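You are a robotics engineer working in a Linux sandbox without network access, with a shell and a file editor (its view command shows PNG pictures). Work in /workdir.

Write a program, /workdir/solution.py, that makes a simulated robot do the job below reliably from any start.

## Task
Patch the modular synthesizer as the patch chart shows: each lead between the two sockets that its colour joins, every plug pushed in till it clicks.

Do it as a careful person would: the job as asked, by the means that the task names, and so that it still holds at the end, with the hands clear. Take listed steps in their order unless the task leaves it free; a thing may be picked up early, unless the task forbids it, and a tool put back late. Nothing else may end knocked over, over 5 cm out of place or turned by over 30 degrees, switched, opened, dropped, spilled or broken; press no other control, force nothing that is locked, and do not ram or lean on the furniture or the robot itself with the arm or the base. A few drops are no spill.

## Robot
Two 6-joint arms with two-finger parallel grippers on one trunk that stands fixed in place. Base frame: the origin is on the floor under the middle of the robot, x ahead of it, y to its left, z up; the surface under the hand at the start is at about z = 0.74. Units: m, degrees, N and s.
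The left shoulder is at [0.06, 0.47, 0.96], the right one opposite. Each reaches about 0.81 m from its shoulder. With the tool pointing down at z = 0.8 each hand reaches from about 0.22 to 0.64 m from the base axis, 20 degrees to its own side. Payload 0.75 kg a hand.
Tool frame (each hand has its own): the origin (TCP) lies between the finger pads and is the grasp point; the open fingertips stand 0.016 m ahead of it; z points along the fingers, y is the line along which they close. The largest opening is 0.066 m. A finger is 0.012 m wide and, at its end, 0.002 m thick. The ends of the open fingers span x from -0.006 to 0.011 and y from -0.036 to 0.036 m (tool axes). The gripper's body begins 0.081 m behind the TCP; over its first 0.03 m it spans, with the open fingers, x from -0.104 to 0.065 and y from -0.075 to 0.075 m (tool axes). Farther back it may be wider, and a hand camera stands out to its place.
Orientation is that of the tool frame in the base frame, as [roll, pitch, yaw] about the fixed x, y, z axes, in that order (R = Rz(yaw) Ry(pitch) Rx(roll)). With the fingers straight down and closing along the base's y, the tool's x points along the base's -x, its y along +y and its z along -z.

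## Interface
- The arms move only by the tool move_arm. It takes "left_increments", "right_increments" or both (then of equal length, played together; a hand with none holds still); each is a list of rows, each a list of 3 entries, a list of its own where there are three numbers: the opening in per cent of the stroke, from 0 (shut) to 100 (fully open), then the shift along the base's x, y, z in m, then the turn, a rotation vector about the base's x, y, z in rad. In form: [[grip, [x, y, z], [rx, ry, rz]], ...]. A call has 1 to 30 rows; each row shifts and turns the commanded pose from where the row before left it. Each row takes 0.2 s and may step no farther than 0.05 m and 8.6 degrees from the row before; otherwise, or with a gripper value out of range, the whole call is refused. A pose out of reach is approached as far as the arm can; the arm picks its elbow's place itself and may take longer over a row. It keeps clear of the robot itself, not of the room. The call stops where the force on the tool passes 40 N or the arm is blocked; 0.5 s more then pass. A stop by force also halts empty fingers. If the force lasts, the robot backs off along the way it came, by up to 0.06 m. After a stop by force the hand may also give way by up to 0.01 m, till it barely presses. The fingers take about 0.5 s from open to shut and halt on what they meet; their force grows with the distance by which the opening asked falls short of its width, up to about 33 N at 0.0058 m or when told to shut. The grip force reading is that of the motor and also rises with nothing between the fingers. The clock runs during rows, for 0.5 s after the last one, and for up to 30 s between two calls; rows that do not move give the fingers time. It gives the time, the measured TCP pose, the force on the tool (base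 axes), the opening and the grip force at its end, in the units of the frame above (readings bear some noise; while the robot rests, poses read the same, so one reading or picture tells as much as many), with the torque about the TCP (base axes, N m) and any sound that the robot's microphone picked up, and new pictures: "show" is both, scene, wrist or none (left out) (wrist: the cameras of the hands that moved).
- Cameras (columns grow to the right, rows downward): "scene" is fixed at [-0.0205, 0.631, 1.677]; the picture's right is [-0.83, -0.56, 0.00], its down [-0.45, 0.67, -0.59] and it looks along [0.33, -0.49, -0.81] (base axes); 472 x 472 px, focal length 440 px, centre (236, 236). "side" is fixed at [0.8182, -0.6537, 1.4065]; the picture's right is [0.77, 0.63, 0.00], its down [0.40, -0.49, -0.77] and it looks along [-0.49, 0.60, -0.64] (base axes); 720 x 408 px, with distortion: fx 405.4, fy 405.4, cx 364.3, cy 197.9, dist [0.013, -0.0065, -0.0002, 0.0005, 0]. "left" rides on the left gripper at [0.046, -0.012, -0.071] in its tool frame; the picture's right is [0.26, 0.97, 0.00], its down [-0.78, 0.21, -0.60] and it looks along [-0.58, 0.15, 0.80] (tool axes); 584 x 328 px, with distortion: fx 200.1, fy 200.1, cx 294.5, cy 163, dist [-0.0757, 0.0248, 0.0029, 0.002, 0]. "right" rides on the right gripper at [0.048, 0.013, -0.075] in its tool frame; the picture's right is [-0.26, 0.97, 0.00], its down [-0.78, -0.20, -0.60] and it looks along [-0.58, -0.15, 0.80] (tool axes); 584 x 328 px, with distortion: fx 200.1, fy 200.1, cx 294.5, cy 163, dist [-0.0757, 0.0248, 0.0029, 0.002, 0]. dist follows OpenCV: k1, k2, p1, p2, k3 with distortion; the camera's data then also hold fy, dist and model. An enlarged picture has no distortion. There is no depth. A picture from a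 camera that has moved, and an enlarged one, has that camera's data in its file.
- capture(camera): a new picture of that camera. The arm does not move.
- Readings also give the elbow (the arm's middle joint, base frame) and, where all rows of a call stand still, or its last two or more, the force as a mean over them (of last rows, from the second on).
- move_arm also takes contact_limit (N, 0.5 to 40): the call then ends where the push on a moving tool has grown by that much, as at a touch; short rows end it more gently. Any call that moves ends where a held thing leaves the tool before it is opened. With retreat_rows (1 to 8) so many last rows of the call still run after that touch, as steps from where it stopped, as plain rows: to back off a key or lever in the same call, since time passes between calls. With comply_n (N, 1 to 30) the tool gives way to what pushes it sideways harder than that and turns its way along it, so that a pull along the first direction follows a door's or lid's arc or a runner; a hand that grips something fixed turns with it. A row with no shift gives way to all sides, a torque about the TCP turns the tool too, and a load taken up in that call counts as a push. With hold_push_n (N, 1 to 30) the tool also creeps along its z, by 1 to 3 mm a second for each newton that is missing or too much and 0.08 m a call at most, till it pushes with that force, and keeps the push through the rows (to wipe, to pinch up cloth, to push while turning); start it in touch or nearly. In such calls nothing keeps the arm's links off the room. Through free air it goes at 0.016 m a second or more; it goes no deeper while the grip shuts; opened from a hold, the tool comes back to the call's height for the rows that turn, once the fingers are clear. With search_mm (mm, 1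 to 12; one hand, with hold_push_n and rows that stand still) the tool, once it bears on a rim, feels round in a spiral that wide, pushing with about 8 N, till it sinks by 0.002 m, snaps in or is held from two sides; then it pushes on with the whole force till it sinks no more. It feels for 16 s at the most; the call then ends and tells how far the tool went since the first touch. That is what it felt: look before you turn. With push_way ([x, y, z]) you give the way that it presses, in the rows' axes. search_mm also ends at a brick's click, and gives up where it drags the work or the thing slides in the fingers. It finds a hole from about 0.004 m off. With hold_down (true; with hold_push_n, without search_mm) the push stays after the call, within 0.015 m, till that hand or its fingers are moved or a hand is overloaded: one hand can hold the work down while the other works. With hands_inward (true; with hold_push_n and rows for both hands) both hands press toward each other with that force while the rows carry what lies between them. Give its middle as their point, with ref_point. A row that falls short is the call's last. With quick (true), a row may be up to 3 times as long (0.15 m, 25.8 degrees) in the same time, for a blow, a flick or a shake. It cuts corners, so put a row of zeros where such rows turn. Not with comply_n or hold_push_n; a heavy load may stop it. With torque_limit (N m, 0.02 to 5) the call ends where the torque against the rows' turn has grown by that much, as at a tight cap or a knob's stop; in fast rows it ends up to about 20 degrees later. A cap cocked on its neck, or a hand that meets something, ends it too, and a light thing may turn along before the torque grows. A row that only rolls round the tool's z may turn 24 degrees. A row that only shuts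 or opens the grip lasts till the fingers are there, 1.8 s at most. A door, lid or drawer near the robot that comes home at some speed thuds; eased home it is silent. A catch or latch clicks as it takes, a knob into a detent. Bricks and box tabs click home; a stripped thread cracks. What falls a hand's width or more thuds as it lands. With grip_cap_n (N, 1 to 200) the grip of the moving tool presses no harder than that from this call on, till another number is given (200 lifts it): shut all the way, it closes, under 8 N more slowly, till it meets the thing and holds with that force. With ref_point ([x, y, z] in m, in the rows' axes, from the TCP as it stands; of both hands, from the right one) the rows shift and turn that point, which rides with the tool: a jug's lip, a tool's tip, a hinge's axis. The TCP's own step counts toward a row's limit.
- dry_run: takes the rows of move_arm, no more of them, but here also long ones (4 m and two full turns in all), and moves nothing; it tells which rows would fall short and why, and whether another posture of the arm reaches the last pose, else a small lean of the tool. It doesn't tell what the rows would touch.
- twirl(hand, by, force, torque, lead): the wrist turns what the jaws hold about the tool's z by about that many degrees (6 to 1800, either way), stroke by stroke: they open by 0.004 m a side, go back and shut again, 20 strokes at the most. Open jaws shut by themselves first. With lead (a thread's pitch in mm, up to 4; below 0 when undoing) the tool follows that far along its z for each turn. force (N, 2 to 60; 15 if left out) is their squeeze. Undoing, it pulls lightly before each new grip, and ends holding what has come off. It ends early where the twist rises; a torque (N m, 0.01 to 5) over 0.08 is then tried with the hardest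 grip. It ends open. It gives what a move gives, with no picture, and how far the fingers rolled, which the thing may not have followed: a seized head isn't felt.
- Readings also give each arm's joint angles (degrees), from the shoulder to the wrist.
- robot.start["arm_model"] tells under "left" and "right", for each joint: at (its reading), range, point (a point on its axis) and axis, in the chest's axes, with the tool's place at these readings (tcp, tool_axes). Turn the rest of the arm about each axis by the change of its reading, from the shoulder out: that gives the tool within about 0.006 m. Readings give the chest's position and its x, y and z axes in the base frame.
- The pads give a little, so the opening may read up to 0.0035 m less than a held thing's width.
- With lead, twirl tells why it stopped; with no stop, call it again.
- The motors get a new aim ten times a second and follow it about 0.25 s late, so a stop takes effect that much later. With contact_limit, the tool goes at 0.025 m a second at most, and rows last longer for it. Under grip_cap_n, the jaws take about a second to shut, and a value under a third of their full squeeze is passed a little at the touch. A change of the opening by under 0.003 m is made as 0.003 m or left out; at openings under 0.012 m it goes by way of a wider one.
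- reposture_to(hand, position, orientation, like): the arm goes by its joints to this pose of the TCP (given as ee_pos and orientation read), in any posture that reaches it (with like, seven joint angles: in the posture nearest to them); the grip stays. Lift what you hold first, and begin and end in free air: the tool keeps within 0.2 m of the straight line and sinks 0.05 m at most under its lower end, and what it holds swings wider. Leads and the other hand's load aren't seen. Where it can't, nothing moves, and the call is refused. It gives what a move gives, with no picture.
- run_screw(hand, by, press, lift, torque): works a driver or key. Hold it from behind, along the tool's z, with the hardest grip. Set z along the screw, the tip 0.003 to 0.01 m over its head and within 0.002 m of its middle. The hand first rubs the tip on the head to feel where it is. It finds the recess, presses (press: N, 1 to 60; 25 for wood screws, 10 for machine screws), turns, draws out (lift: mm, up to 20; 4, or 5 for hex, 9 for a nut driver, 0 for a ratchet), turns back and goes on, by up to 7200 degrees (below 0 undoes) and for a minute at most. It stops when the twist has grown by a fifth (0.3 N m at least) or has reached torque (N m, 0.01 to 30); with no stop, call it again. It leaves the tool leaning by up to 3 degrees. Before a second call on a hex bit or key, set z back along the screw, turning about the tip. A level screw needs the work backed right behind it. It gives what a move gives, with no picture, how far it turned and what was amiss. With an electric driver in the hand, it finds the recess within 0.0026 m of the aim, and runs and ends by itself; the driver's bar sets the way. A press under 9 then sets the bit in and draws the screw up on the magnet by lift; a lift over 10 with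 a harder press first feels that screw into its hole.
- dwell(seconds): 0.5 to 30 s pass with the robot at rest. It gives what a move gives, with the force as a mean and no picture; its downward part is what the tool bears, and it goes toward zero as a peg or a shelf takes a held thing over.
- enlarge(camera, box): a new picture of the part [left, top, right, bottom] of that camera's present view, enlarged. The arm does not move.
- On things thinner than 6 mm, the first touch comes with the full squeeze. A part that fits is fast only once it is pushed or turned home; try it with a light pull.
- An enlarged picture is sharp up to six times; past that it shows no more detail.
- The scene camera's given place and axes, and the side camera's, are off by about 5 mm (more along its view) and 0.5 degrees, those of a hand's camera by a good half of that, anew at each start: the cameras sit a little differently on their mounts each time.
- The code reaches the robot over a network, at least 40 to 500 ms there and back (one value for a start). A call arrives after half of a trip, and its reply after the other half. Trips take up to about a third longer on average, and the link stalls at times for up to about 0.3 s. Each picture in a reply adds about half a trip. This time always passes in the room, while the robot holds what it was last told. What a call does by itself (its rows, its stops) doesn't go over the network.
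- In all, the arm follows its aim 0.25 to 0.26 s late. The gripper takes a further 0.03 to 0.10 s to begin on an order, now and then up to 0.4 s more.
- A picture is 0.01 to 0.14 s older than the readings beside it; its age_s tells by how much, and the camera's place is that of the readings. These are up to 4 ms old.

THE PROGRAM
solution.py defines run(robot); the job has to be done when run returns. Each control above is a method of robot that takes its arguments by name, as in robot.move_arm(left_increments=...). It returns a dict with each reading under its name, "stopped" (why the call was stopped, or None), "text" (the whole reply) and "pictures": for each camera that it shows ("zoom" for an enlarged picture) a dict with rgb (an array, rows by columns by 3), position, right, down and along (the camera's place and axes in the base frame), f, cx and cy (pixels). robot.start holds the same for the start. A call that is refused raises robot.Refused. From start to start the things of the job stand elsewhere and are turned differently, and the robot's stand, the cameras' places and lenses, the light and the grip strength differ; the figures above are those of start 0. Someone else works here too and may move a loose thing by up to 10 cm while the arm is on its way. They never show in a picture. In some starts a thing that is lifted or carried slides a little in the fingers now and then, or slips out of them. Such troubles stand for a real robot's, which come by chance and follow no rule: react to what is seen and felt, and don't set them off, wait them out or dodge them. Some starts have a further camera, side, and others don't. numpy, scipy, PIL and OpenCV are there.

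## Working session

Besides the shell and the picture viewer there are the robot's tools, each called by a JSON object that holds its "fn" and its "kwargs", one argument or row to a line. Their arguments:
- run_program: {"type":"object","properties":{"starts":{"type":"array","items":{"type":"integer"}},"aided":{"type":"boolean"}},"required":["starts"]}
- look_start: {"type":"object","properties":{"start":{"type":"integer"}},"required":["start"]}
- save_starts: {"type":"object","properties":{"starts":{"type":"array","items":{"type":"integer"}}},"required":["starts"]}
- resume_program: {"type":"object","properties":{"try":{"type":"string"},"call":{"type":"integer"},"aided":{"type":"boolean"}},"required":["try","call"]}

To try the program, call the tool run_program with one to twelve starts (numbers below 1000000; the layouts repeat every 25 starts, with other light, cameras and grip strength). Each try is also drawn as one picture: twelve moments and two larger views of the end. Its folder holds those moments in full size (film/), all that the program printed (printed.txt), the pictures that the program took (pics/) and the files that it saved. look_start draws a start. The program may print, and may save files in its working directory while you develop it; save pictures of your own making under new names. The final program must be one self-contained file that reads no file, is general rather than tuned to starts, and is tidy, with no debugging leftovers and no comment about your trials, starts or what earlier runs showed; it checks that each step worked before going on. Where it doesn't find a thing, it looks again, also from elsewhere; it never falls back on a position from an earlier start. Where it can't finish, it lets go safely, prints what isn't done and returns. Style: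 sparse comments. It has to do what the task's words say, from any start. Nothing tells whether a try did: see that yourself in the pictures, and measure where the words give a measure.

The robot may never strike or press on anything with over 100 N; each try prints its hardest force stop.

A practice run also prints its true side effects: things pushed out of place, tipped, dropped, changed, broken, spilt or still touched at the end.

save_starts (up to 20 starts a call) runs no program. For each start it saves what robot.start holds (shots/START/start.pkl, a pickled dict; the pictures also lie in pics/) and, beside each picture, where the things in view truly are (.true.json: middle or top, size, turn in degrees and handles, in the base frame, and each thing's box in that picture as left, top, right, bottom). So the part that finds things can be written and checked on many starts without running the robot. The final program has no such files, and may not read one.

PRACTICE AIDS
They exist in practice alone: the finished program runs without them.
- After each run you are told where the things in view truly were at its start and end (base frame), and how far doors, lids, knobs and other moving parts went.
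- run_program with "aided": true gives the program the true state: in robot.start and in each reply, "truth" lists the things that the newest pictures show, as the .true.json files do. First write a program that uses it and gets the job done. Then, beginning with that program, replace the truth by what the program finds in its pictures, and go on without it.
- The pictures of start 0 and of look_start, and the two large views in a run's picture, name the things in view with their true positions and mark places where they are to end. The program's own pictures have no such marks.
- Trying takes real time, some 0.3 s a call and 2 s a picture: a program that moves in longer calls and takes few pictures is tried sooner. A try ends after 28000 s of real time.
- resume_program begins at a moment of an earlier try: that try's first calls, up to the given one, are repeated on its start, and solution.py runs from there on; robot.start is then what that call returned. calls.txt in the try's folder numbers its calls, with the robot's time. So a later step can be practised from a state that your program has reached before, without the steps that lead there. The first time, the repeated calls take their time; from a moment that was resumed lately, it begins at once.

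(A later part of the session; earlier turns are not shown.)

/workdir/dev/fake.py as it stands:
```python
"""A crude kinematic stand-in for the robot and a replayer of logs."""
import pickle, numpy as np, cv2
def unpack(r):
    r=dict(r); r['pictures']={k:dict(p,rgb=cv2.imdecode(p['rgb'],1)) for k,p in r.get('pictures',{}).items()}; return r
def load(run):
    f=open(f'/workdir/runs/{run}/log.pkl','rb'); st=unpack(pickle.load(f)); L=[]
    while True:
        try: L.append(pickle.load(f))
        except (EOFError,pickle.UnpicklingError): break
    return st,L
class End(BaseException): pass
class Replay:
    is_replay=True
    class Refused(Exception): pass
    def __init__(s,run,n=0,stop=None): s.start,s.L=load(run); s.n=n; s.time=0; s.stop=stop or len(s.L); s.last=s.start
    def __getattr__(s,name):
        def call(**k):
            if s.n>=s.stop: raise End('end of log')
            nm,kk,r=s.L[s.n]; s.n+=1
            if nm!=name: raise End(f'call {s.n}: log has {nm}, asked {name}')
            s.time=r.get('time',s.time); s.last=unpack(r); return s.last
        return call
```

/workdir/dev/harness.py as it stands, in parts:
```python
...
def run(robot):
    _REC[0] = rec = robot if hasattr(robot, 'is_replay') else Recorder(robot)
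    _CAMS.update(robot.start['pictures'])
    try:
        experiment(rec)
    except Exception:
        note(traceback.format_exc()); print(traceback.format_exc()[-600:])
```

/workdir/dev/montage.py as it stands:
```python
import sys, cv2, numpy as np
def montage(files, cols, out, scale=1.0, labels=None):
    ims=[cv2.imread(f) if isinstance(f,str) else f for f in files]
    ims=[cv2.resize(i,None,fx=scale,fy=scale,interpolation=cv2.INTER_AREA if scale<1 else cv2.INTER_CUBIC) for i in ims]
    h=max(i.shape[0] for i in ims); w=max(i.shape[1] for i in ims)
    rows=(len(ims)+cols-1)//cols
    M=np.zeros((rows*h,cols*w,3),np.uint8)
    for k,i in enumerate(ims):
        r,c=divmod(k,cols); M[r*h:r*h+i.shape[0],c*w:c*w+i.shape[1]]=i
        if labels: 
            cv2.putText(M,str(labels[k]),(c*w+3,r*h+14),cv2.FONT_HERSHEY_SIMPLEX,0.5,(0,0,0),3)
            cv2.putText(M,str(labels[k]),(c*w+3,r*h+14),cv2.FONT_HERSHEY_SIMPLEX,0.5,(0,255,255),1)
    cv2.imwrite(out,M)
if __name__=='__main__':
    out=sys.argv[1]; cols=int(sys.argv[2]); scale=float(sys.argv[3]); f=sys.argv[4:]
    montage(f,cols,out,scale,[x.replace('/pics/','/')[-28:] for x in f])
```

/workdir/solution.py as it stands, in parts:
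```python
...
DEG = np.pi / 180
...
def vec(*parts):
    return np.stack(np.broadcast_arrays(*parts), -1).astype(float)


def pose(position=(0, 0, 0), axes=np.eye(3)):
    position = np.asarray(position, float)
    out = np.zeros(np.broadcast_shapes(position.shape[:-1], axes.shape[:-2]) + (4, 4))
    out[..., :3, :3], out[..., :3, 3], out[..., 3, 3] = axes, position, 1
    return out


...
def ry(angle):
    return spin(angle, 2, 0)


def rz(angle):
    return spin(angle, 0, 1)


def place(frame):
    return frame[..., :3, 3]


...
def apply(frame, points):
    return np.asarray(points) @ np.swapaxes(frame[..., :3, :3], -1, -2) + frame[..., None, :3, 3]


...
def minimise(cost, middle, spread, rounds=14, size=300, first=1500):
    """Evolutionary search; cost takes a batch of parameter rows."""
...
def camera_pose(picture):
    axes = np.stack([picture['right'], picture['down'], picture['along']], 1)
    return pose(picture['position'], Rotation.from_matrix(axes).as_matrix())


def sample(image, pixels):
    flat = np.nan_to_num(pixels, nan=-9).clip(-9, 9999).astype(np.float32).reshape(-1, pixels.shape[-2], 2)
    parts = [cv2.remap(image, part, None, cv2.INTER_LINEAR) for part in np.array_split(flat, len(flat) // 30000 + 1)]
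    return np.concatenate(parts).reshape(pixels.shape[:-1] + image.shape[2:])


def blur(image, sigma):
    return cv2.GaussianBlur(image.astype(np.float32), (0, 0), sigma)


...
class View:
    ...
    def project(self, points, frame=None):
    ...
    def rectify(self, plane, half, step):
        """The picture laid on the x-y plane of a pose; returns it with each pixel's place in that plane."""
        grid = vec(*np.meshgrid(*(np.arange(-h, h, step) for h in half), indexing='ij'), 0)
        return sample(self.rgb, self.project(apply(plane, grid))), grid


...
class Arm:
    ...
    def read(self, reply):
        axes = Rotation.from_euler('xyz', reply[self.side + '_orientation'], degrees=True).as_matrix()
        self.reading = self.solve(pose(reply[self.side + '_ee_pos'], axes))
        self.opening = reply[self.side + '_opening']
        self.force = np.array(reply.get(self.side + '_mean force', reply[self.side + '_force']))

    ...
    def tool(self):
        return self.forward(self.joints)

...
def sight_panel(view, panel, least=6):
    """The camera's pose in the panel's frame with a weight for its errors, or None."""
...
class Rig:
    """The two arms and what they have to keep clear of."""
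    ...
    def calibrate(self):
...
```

{"fn": "run_program", "kwargs": {
  "starts": [0,4,7,11],
  "aided": true
}}

```text
start 0: the program crashed; ended at 48 s after 15 calls; force stops 0; side effects: none; picture: runs/006_start0/film.png
truly, at the start (base frame, m): red synthesizer lead middle [0.341, -0.21, 0.743]; red synthesizer plug middle [0.489, -0.205, 0.747], turned 83.0 degrees; red synthesizer plug middle [0.484, -0.249, 0.747], turned 83.0 degrees; yellow synthesizer lead middle [0.291, 0.439, 0.743]; yellow synthesizer plug middle [0.44, 0.432, 0.747], turned 79.0 degrees; yellow synthesizer plug middle [0.431, 0.389, 0.747], turned 79.0 degrees; blue synthesizer lead middle [0.431, -0.393, 0.743]; blue synthesizer plug middle [0.549, -0.302, 0.747], turned 119.0 degrees; blue synthesizer plug middle [0.57, -0.341, 0.747], turned 119.0 degrees; green synthesizer lead middle [0.381, 0.549, 0.743]; green synthesizer plug middle [0.529, 0.534, 0.747], turned 76.0 degrees; green synthesizer plug middle [0.518, 0.491, 0.747], turned 76.0 degrees; orange synthesizer lead middle [0.414, 0.32, 0.743]; orange synthesizer plug middle [0.561, 0.301, 0.747], turned 74.0 degrees; orange synthesizer plug middle [0.549, 0.259, 0.747], turned 74.0 degrees; modular amplifier knob middle [0.481, -0.109, 0.807], turned to -0.0 degrees (shut -135.0, open 135.0)
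truly, at the end (base frame, m): red synthesizer lead middle [0.341, -0.21, 0.743]; red synthesizer plug middle [0.489, -0.205, 0.747], turned 83.0 degrees; red synthesizer plug middle [0.484, -0.249, 0.747], turned 83.0 degrees; yellow synthesizer lead middle [0.291, 0.439, 0.743]; yellow synthesizer plug middle [0.44, 0.432, 0.747], turned 79.0 degrees; yellow synthesizer plug middle [0.431, 0.389, 0.747], turned 79.0 degrees; blue synthesizer lead middle [0.431, -0.393, 0.743]; blue synthesizer plug middle [0.549, -0.302, 0.747], turned 119.0 degrees; blue synthesizer plug middle [0.57, -0.341, 0.747], turned 119.0 degrees; green synthesizer lead middle [0.381, 0.549, 0.743]; green synthesizer plug middle [0.529, 0.534, 0.747], turned 76.0 degrees; green synthesizer plug middle [0.518, 0.491, 0.747], turned 76.0 degrees; orange synthesizer lead middle [0.414, 0.32, 0.743]; orange synthesizer plug middle [0.561, 0.301, 0.747], turned 74.0 degrees; orange synthesizer plug middle [0.549, 0.259, 0.747], turned 74.0 degrees; modular filter knob middle [0.493, 0.022, 0.807], turned to -0.0 degrees (shut -135.0, open 135.0)
truly, parts that move: modular amplifier knob turns from -135 (shut) to 135 (open) degrees: -0 at the start, -0 to -0 on the way, -0 at the end; modular keys knob turns from -135 (shut) to 135 (open) degrees: -0 at the start, -0 to -0 on the way, -0 at the end; modular oscillator knob turns from -135 (shut) to 135 (open) degrees: -0 at the start, -0 to -0 on the way, -0 at the end; modular filter knob turns from -135 (shut) to 135 (open) degrees: -0 at the start, -0 to -0 on the way, -0 at the end
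Traceback (most recent call last):
  File "solution.py", line 869, in run
    experiment(rec)
    ~~~~~~~~~~^^^^^
  File "solution.py", line 874, in experiment
    R=Rig(robot); R.calibrate()
                  ~~~~~~~~~~~^^
  File "solution.py", line 770, in calibrate
    raise Failed('the panel was not found')
<run_path>.Failed: the panel was not found

During handling of the above exception, another exception occurred:

Traceback (most recent call last):
  File "solution.py", line 871, in run
    note(traceback.format_exc()); print(traceback.format_exc()[-600:])
    ~~~~^^^^^^^^^^^^^^^^^^^^^^^^
  File "solution.py", line 817, in note
    line = ' '.join([('[%d %.0fs]' % (r.n, r.time)) if r else ''] + [('%.2f' % x) if isinstance(x, float) else str(x) for x in a])
                      ~~~~~~~~~~~~~^~~~~~~~~~~~~~~
TypeError: %d format: a real number is required, not function

start 4: the program crashed; ended at 98 s after 28 calls; force stops 0; side effects: none; picture: runs/006_start4/film.png
truly, at the start (base frame, m): red synthesizer lead middle [0.423, -0.407, 0.743]; red synthesizer plug middle [0.563, -0.357, 0.747], turned 101.0 degrees; red synthesizer plug middle [0.571, -0.401, 0.747], turned 101.0 degrees; yellow synthesizer lead middle [0.438, 0.31, 0.743]; yellow synthesizer plug middle [0.584, 0.279, 0.747], turned 68.0 degrees; yellow synthesizer plug middle [0.567, 0.239, 0.747], turned 71.0 degrees; blue synthesizer lead middle [0.457, -0.542, 0.743]; blue synthesizer plug middle [0.591, -0.478, 0.747], turned 107.0 degrees; blue synthesizer plug middle [0.604, -0.52, 0.747], turned 107.0 degrees; green synthesizer lead middle [0.374, 0.301, 0.744]; green synthesizer plug middle [0.502, 0.373, 0.748], turned 106.0 degrees; green synthesizer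 plug middle [0.52, 0.334, 0.747], turned 108.0 degrees; orange synthesizer lead middle [0.494, 0.094, 0.743]; orange synthesizer plug middle [0.639, 0.079, 0.747], turned 82.0 degrees; orange synthesizer plug middle [0.633, 0.035, 0.747], turned 82.0 degrees; modular amplifier knob middle [0.495, -0.227, 0.807], turned to -0.0 degrees (shut -135.0, open 135.0)
truly, at the end (base frame, m): red synthesizer lead middle [0.423, -0.407, 0.743]; red synthesizer plug middle [0.563, -0.357, 0.747], turned 101.0 degrees; red synthesizer plug middle [0.571, -0.401, 0.747], turned 101.0 degrees; yellow synthesizer lead middle [0.438, 0.31, 0.743]; yellow synthesizer plug middle [0.584, 0.279, 0.747], turned 68.0 degrees; yellow synthesizer plug middle [0.567, 0.239, 0.747], turned 71.0 degrees; blue synthesizer lead middle [0.457, -0.542, 0.743]; blue synthesizer plug middle [0.591, -0.478, 0.747], turned 107.0 degrees; blue synthesizer plug middle [0.604, -0.52, 0.747], turned 107.0 degrees; green synthesizer lead middle [0.374, 0.301, 0.744]; green synthesizer plug middle [0.502, 0.373, 0.748], turned 106.0 degrees; green synthesizer plug middle [0.52, 0.334, 0.747], turned 108.0 degrees; orange synthesizer lead middle [0.494, 0.094, 0.743]; orange synthesizer plug middle [0.639, 0.079, 0.747], turned 82.0 degrees; orange synthesizer plug middle [0.633, 0.035, 0.747], turned 82.0 degrees; modular amplifier knob middle [0.495, -0.227, 0.807], turned to -0.0 degrees (shut -135.0, open 135.0)
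truly, parts that move: modular amplifier knob turns from -135 (shut) to 135 (open) degrees: -0 at the start, -0 to -0 on the way, -0 at the end; modular keys knob turns from -135 (shut) to 135 (open) degrees: -0 at the start, -0 to -0 on the way, -0 at the end; modular oscillator knob turns from -135 (shut) to 135 (open) degrees: -0 at the start, -0 to -0 on the way, -0 at the end; modular envelope knob turns from -135 (shut) to 135 (open) degrees: -0 at the start, -0 to -0 on the way, -0 at the end
Traceback (most recent call last):
  File "solution.py", line 869, in run
    experiment(rec)
    ~~~~~~~~~~^^^^^
  File "solution.py", line 875, in experiment
    note('panel',place(R.panel)*1000,[a.offset/DEG for a in R.arms],[place(a.mount)*1000 for a in R.arms])
    ~~~~^^^^^^^^^^^^^^^^^^^^^^^^^^^^^^^^^^^^^^^^^^^^^^^^^^^^^^^^^^^^^^^^^^^^^^^^^^^^^^^^^^^^^^^^^^^^^^^^^^
  File "solution.py", line 817, in note
    line = ' '.join([('[%d %.0fs]' % (r.n, r.time)) if r else ''] + [('%.2f' % x) if isinstance(x, float) else str(x) for x in a])
                      ~~~~~~~~~~~~~^~~~~~~~~~~~~~~
TypeError: %d format: a real number is required, not function

During handling of the above exception, another exception occurred:

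Traceback (most recent call last):
  File "solution.py", line 871, in run
    note(traceback.format_exc()); print(traceback.format_exc()[-600:])
    ~~~~^^^^^^^^^^^^^^^^^^^^^^^^
  File "solution.py", line 817, in note
    line = ' '.join([('[%d %.0fs]' % (r.n, r.time)) if r else ''] + [('%.2f' % x) if isinstance(x, float) else str(x) for x in a])
                      ~~~~~~~~~~~~~^~~~~~~~~~~~~~~
TypeError: %d format: a real number is required, not function

start 7: the program crashed; ended at 91 s after 27 calls; force stops 0; side effects: none; picture: runs/006_start7/film.png
truly, at the start (base frame, m): red synthesizer lead middle [0.56, -0.203, 0.743]; red synthesizer plug middle [0.7, -0.25, 0.747], turned 63.0 degrees; red synthesizer plug middle [0.68, -0.29, 0.747], turned 63.0 degrees; yellow synthesizer lead middle [0.54, 0.215, 0.745]; yellow synthesizer plug middle [0.657, 0.302, 0.747], turned 114.0 degrees; yellow synthesizer plug middle [0.675, 0.261, 0.747], turned 114.0 degrees; blue synthesizer lead middle [0.319, -0.336, 0.742]; blue synthesizer plug middle [0.455, -0.395, 0.747], turned 59.0 degrees; blue synthesizer plug middle [0.432, -0.432, 0.747], turned 59.0 degrees; green synthesizer lead middle [0.372, 0.435, 0.743]; green synthesizer plug middle [0.521, 0.438, 0.747], turned 83.0 degrees; green synthesizer plug middle [0.515, 0.394, 0.747], turned 83.0 degrees; orange synthesizer lead middle [0.345, 0.312, 0.743]; orange synthesizer plug middle [0.474, 0.239, 0.747], turned 52.0 degrees; orange synthesizer plug middle [0.447, 0.204, 0.747], turned 52.0 degrees; modular synthesizer middle [0.498, -0.048, 0.771], turned -105.0 degrees
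truly, at the end (base frame, m): red synthesizer lead middle [0.56, -0.203, 0.743]; red synthesizer plug middle [0.7, -0.25, 0.747], turned 63.0 degrees; red synthesizer plug middle [0.68, -0.29, 0.747], turned 63.0 degrees; yellow synthesizer lead middle [0.54, 0.215, 0.745]; yellow synthesizer plug middle [0.657, 0.302, 0.747], turned 114.0 degrees; yellow synthesizer plug middle [0.675, 0.261, 0.747], turned 114.0 degrees; blue synthesizer lead middle [0.319, -0.336, 0.742]; blue synthesizer plug middle [0.455, -0.395, 0.747], turned 59.0 degrees; blue synthesizer plug middle [0.432, -0.432, 0.747], turned 59.0 degrees; green synthesizer lead middle [0.372, 0.435, 0.743]; green synthesizer plug middle [0.521, 0.438, 0.747], turned 83.0 degrees; green synthesizer plug middle [0.515, 0.394, 0.747], turned 83.0 degrees; orange synthesizer lead middle [0.345, 0.312, 0.743]; orange synthesizer plug middle [0.474, 0.239, 0.747], turned 52.0 degrees; orange synthesizer plug middle [0.447, 0.204, 0.747], turned 52.0 degrees; modular amplifier knob middle [0.525, -0.192, 0.807], turned to -0.0 degrees (shut -135.0, open 135.0)
truly, parts that move: modular amplifier knob turns from -135 (shut) to 135 (open) degrees: -0 at the start, -0 to -0 on the way, -0 at the end; modular keys knob turns from -135 (shut) to 135 (open) degrees: -0 at the start, -0 to -0 on the way, -0 at the end; modular oscillator knob turns from -135 (shut) to 135 (open) degrees: -0 at the start, -0 to -0 on the way, -0 at the end; modular envelope knob turns from -135 (shut) to 135 (open) degrees: -0 at the start, -0 to -0 on the way, -0 at the end
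Traceback (most recent call last):
  File "solution.py", line 869, in run
    experiment(rec)
    ~~~~~~~~~~^^^^^
  File "solution.py", line 875, in experiment
    note('panel',place(R.panel)*1000,[a.offset/DEG for a in R.arms],[place(a.mount)*1000 for a in R.arms])
    ~~~~^^^^^^^^^^^^^^^^^^^^^^^^^^^^^^^^^^^^^^^^^^^^^^^^^^^^^^^^^^^^^^^^^^^^^^^^^^^^^^^^^^^^^^^^^^^^^^^^^^
  File "solution.py", line 817, in note
    line = ' '.join([('[%d %.0fs]' % (r.n, r.time)) if r else ''] + [('%.2f' % x) if isinstance(x, float) else str(x) for x in a])
                      ~~~~~~~~~~~~~^~~~~~~~~~~~~~~
TypeError: %d format: a real number is required, not function

During handling of the above exception, another exception occurred:

Traceback (most recent call last):
  File "solution.py", line 871, in run
    note(traceback.format_exc()); print(traceback.format_exc()[-600:])
    ~~~~^^^^^^^^^^^^^^^^^^^^^^^^
  File "solution.py", line 817, in note
    line = ' '.join([('[%d %.0fs]' % (r.n, r.time)) if r else ''] + [('%.2f' % x) if isinstance(x, float) else str(x) for x in a])
                      ~~~~~~~~~~~~~^~~~~~~~~~~~~~~
TypeError: %d format: a real number is required, not function

start 11: the program crashed; ended at 93 s after 27 calls; force stops 0; side effects: none; picture: runs/006_start11/film.png
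truly, at the start (base frame, m): red synthesizer lead middle [0.395, -0.345, 0.743]; red synthesizer plug middle [0.508, -0.253, 0.747], turned 118.0 degrees; red synthesizer plug middle [0.534, -0.288, 0.747], turned 123.0 degrees; yellow synthesizer lead middle [0.268, 0.423, 0.743]; yellow synthesizer plug middle [0.401, 0.358, 0.747], turned 55.0 degrees; yellow synthesizer plug middle [0.376, 0.321, 0.747], turned 55.0 degrees; blue synthesizer lead middle [0.359, -0.357, 0.745]; blue synthesizer plug middle [0.505, -0.388, 0.748], turned 70.0 degrees; blue synthesizer plug middle [0.484, -0.437, 0.747], turned 68.0 degrees; green synthesizer lead middle [0.419, 0.493, 0.743]; green synthesizer plug middle [0.558, 0.44, 0.747], turned 61.0 degrees; green synthesizer plug middle [0.537, 0.402, 0.747], turned 61.0 degrees; orange synthesizer lead middle [0.34, 0.28, 0.743]; orange synthesizer plug middle [0.488, 0.29, 0.747], turned 85.0 degrees; orange synthesizer plug middle [0.485, 0.246, 0.747], turned 85.0 degrees; modular synthesizer middle [0.449, 0.014, 0.771], turned -85.0 degrees
truly, at the end (base frame, m): red synthesizer lead middle [0.395, -0.345, 0.743]; red synthesizer plug middle [0.508, -0.253, 0.747], turned 118.0 degrees; red synthesizer plug middle [0.534, -0.288, 0.747], turned 123.0 degrees; yellow synthesizer lead middle [0.268, 0.423, 0.743]; yellow synthesizer plug middle [0.401, 0.358, 0.747], turned 55.0 degrees; yellow synthesizer plug middle [0.376, 0.321, 0.747], turned 55.0 degrees; blue synthesizer lead middle [0.359, -0.357, 0.745]; blue synthesizer plug middle [0.505, -0.388, 0.748], turned 70.0 degrees; blue synthesizer plug middle [0.484, -0.437, 0.747], turned 68.0 degrees; green synthesizer lead middle [0.419, 0.493, 0.743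]; green synthesizer plug middle [0.558, 0.44, 0.747], turned 61.0 degrees; green synthesizer plug middle [0.537, 0.402, 0.747], turned 61.0 degrees; orange synthesizer lead middle [0.34, 0.28, 0.743]; orange synthesizer plug middle [0.488, 0.29, 0.747], turned 85.0 degrees; orange synthesizer plug middle [0.485, 0.246, 0.747], turned 85.0 degrees; modular keys knob middle [0.5, 0.152, 0.807], turned to -0.0 degrees (shut -135.0, open 135.0)
truly, parts that move: modular keys knob turns from -135 (shut) to 135 (open) degrees: -0 at the start, -0 to -0 on the way, -0 at the end; modular oscillator knob turns from -135 (shut) to 135 (open) degrees: -0 at the start, -0 to -0 on the way, -0 at the end; modular envelope knob turns from -135 (shut) to 135 (open) degrees: -0 at the start, -0 to -0 on the way, -0 at the end; modular amplifier knob turns from -135 (shut) to 135 (open) degrees: -0 at the start, -0 to -0 on the way, -0 at the end
Traceback (most recent call last):
  File "solution.py", line 869, in run
    experiment(rec)
    ~~~~~~~~~~^^^^^
  File "solution.py", line 875, in experiment
    note('panel',place(R.panel)*1000,[a.offset/DEG for a in R.arms],[place(a.mount)*1000 for a in R.arms])
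    ~~~~^^^^^^^^^^^^^^^^^^^^^^^^^^^^^^^^^^^^^^^^^^^^^^^^^^^^^^^^^^^^^^^^^^^^^^^^^^^^^^^^^^^^^^^^^^^^^^^^^^
  File "solution.py", line 817, in note
    line = ' '.join([('[%d %.0fs]' % (r.n, r.time)) if r else ''] + [('%.2f' % x) if isinstance(x, float) else str(x) for x in a])
                      ~~~~~~~~~~~~~^~~~~~~~~~~~~~~
TypeError: %d format: a real number is required, not function

During handling of the above exception, another exception occurred:

Traceback (most recent call last):
  File "solution.py", line 871, in run
    note(traceback.format_exc()); print(traceback.format_exc()[-600:])
    ~~~~^^^^^^^^^^^^^^^^^^^^^^^^
  File "solution.py", line 817, in note
    line = ' '.join([('[%d %.0fs]' % (r.n, r.time)) if r else ''] + [('%.2f' % x) if isinstance(x, float) else str(x) for x in a])
                      ~~~~~~~~~~~~~^~~~~~~~~~~~~~~
TypeError: %d format: a real number is required, not function
```

```bash
cd /workdir; sed -i "s/robot if hasattr(robot, 'is_replay') else/robot if type(robot).__name__ in ('Replay', 'Sim') else/" dev/harness.py; python3 dev/montage.py view/m1.png 3 0.8 $(ls runs/006_start0/pics/*_left.png | sed -n '2,10p')
```

```text
(no output)
```

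View /workdir/view/m1.png

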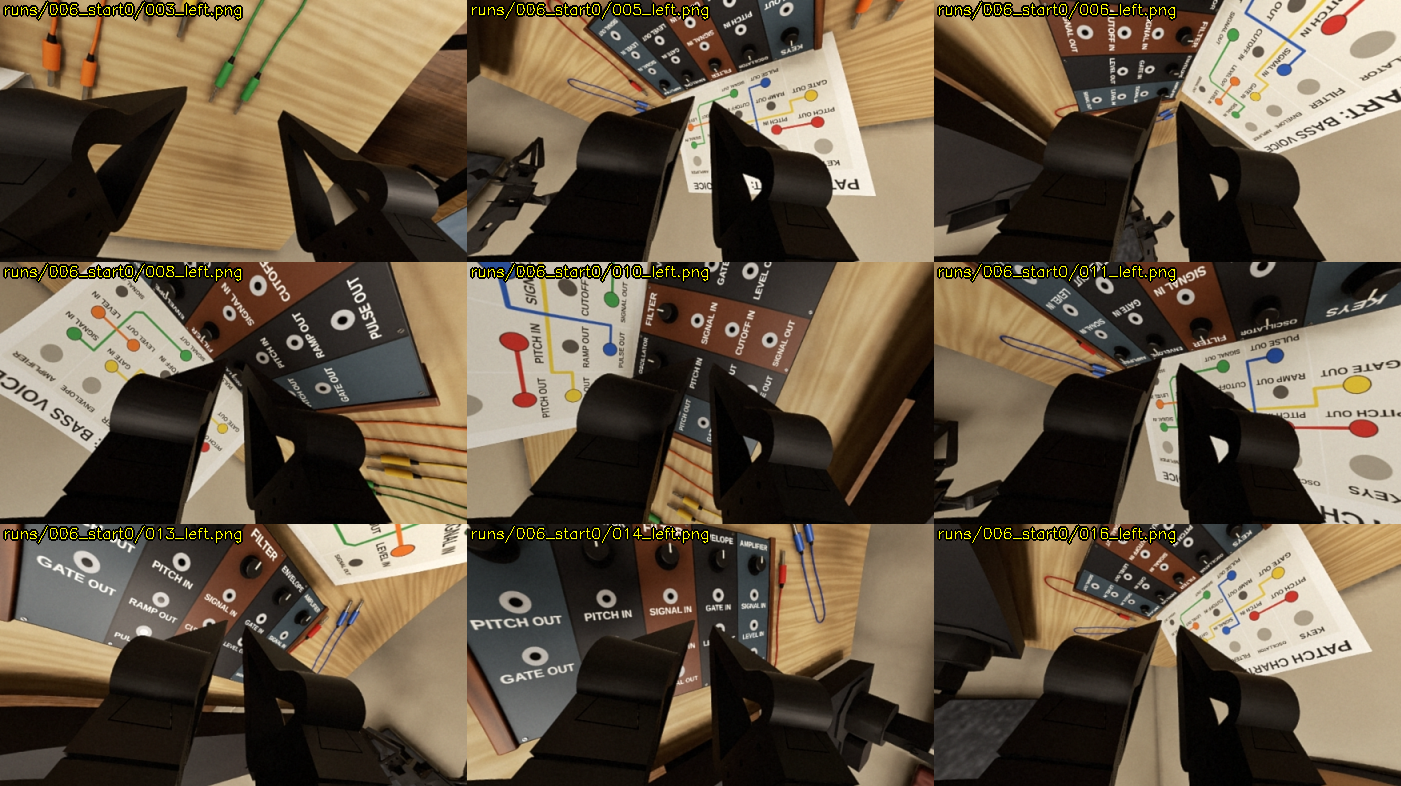

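```bash
cd /workdir; cat shots/*/pics/*.true.json | grep -o '"name": "[^"]*"' | sort | uniq -c; cat > dev/t4.py <<'E'
import sys,pickle,time; sys.path.insert(0,'/workdir/dev')
exec(open('/workdir/solution.py').read())
from fake import *; from montage import montage
import os; os.chdir('/tmp')
out={}
for run in('006_start4','006_start7','006_start11'):
    rb=Replay(run); R=Rig(rb); R.calibrate(); print(place(R.panel),[a.offset/DEG for a in R.arms])
    V=[]
    for n,k,r in rb.L:
        r=unpack(r)
        for a in R.arms:
            a.read(r)
            if a.side in r['pictures']: V.append((r['pictures'][a.side],a.tool@a.mount))
    out[run]=(R.panel,V)
pickle.dump(out,open('/workdir/dev/views6.pkl','wb'))
E
python3 dev/t4.py; python3 dev/montage.py view/m1.png 4 0.7 $(ls runs/006_start{4,7,11}/pics/*_{left,right}.png | grep -v 000_ | awk 'NR%2==0' | head -24)
```

```text
    100 "name": "blue synthesizer lead"
    200 "name": "blue synthesizer plug"
    100 "name": "green synthesizer lead"
    200 "name": "green synthesizer plug"
     20 "name": "modular amplifier knob"
      4 "name": "modular filter knob"
     40 "name": "modular keys knob"
     36 "name": "modular synthesizer"
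    100 "name": "orange synthesizer lead"
    200 "name": "orange synthesizer plug"
    100 "name": "red synthesizer lead"
    200 "name": "red synthesizer plug"
    100 "name": "yellow synthesizer lead"
    200 "name": "yellow synthesizer plug"Traceback (most recent call last):
  File "/workdir/dev/t4.py", line 7, in <module>
    rb=Replay(run); R=Rig(rb); R.calibrate(); print(place(R.panel),[a.offset/DEG for a in R.arms])
  File "/workdir/dev/fake.py", line 15, in __init__
    def __init__(s,run,n=0,stop=None): s.start,s.L=load(run); s.n=n; s.time=0; s.stop=stop or len(s.L); s.last=s.start
                                                   ~~~~^^^^^
  File "/workdir/dev/fake.py", line 6, in load
    f=open(f'/workdir/runs/{run}/log.pkl','rb'); st=unpack(pickle.load(f)); L=[]
FileNotFoundError: [Errno 2] No such file or directory: '/workdir/runs/006_start4/log.pkl'
```

View /workdir/view/m1.png

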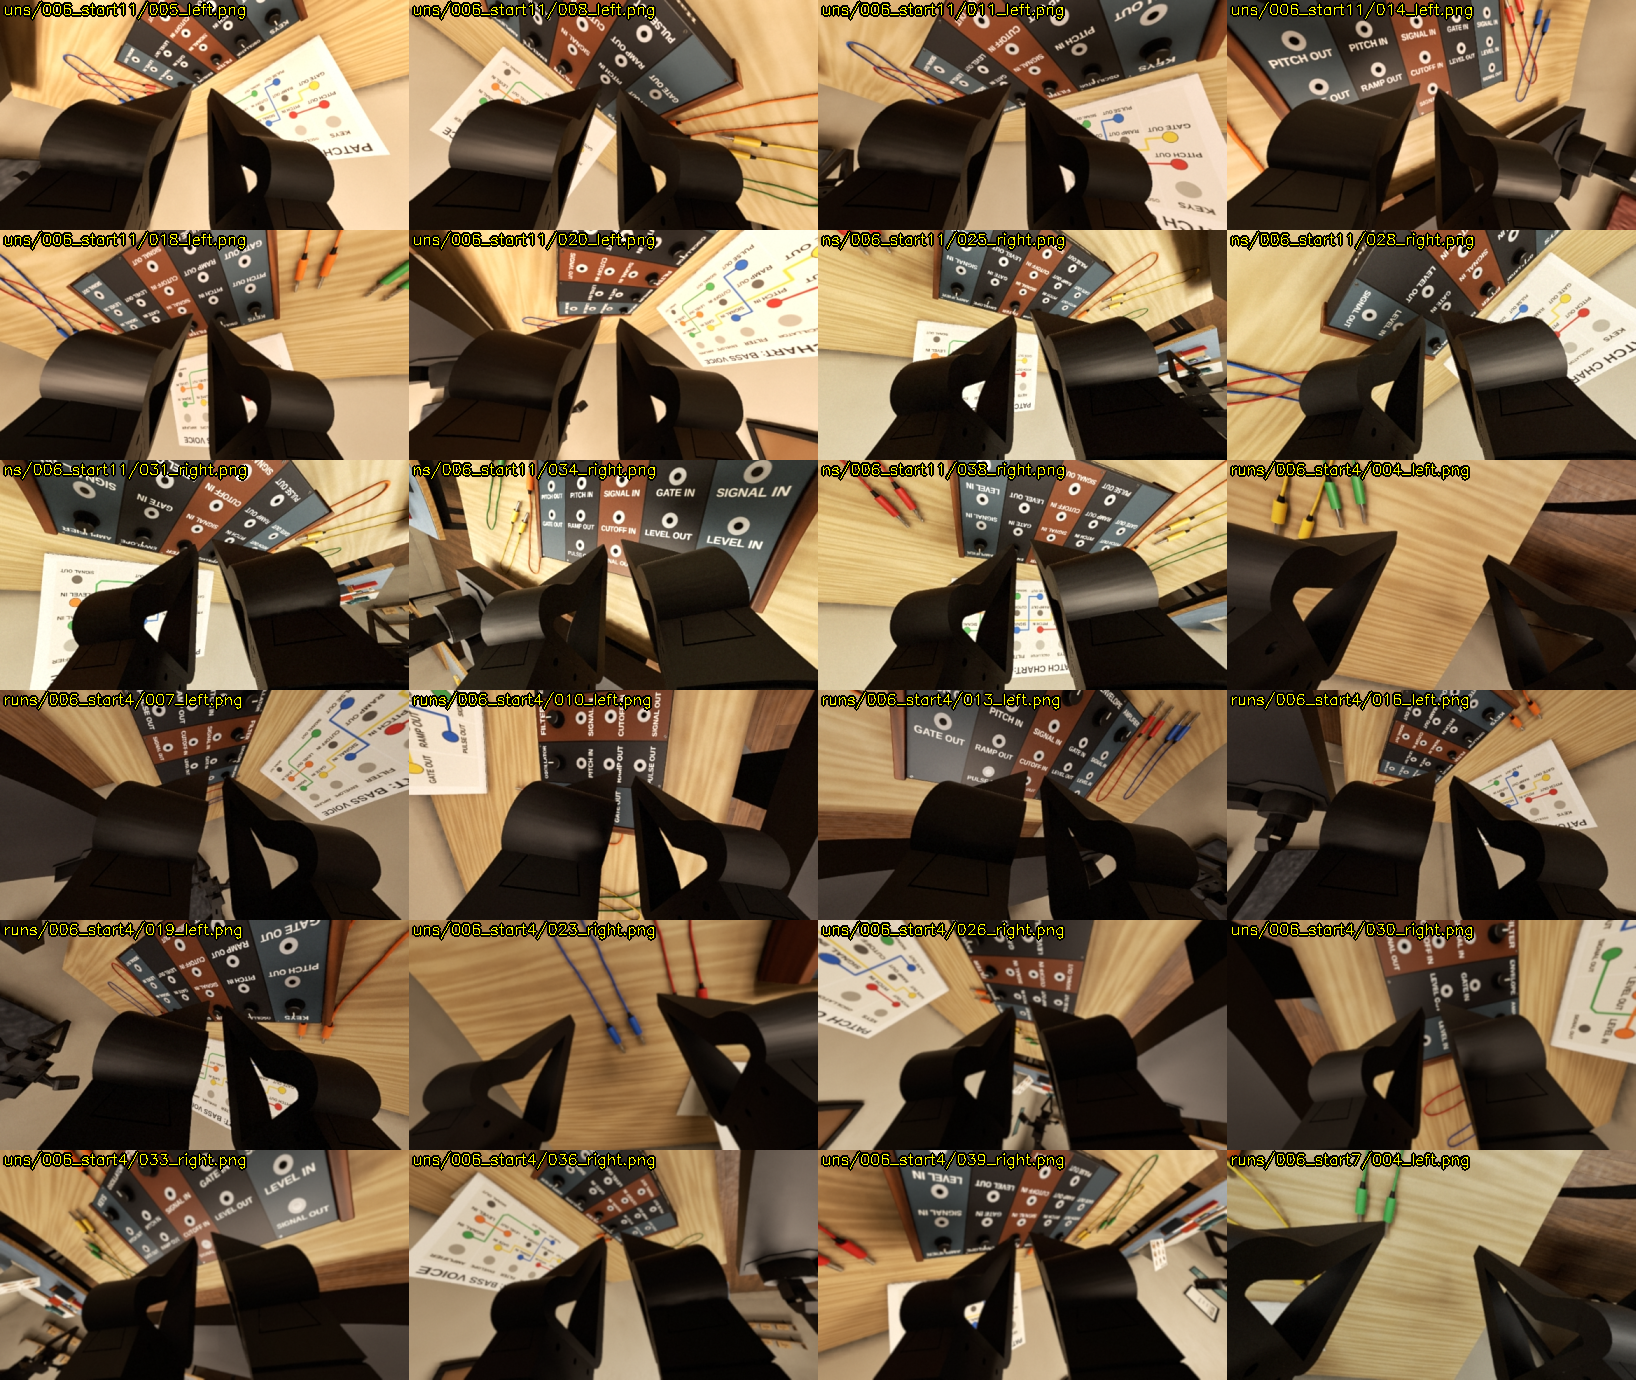

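```bash
cd /workdir; cat > dev/t4.py <<'E'
import sys,pickle,time,json,glob; sys.path.insert(0,'/workdir/dev')
exec(open('/workdir/solution.py').read())
from montage import montage
def loadpic(f):
    p=json.load(open(f[:-3]+'json')); p['rgb']=cv2.imread(f)[...,::-1].copy(); return p
ims=[]
for run,guess in(('006_start0',[0.43,0.01,0.8]),('006_start11',[0.45,0.014,0.8]),('006_start4',[0.46,-0.1,0.8]),('006_start7',[0.5,-0.05,0.8])):
    V=[]
    for f in sorted(glob.glob(f'/workdir/runs/{run}/pics/*.png')):
        if '000_' in f: continue
        p=loadpic(f); v=View(p,camera_pose(p)); s=sight_panel(v,pose(guess),7)
        if s: v.pose=s[0]; V.append(v)
    W=[blur(((v.rgb.min(2)>0.62*v.rgb.max(2))*v.rgb.min(2)).astype(np.float32),1.5) for v in V]
    G=[blur(np.log(v.rgb.astype(np.float32)+20),2)-blur(np.log(v.rgb.astype(np.float32)+20),8) for v in V]
    ok=[cv2.erode((blur(v.rgb.max(2),5)>110).astype(np.float32),np.ones((9,9))) for v in V]
    gr=vec(*np.meshgrid(np.linspace(0.04,0.2,30),np.linspace(-0.14,0.14,50),indexing='ij'),0).reshape(-1,3)
    pl=lambda x: pose(vec(x[...,0],0,-0.061))@rz(x[...,1])@ry(-x[...,2])
    def cost(x):
        P=apply(pl(x),gr); S=0;Q=0;N=0
        for v,g,o in zip(V,G,ok):
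            u=v.project(P); m=sample(o,u)[...,None]; a=sample(g,u)*m; S=S+a; Q=Q+a*a
        return -(S*S-Q).sum((-1,-2))/Q.sum((-1,-2))
    x,c=minimise(cost,[0.22,0,60*DEG],[0.1,0.3,0.3],first=800,size=100); print(run,len(V),x[0],x[1:]/DEG,c)
    st=[]
    for v,o in zip(V,ok):
        im,grid=v.rectify(pl(x)@pose([0.14,0,0]),(0.17,0.26),0.0006); m=sample(o,v.project(apply(pl(x)@pose([0.14,0,0]),grid)))
        st.append(np.where(m[...,None]>0.5,im,np.nan))
    im=np.nan_to_num(np.nanmedian(st,0)).astype(np.uint8)[::-1,::-1,::-1]; ims.append(np.ascontiguousarray(im))
montage(ims,2,'/workdir/view/m1.png'); pickle.dump(ims,open('/tmp/ch.pkl','wb'))
E
python3 dev/t4.py 2>&1 | grep -v Warn
```

```text
  im=np.nan_to_num(np.nanmedian(st,0)).astype(np.uint8)[::-1,::-1,::-1]; ims.append(np.ascontiguousarray(im))
006_start0 9 0.01665911180528389 [15.2  24.65] -3.0720084
006_start11 19 -0.14377021383427896 [-21.31  22.02] -4.822813
006_start4 18 0.31169215010503254 [-10.87  59.49] -2.7256074
006_start7 18 -0.015797518726416125 [  0.67 110.59] -4.375393
```

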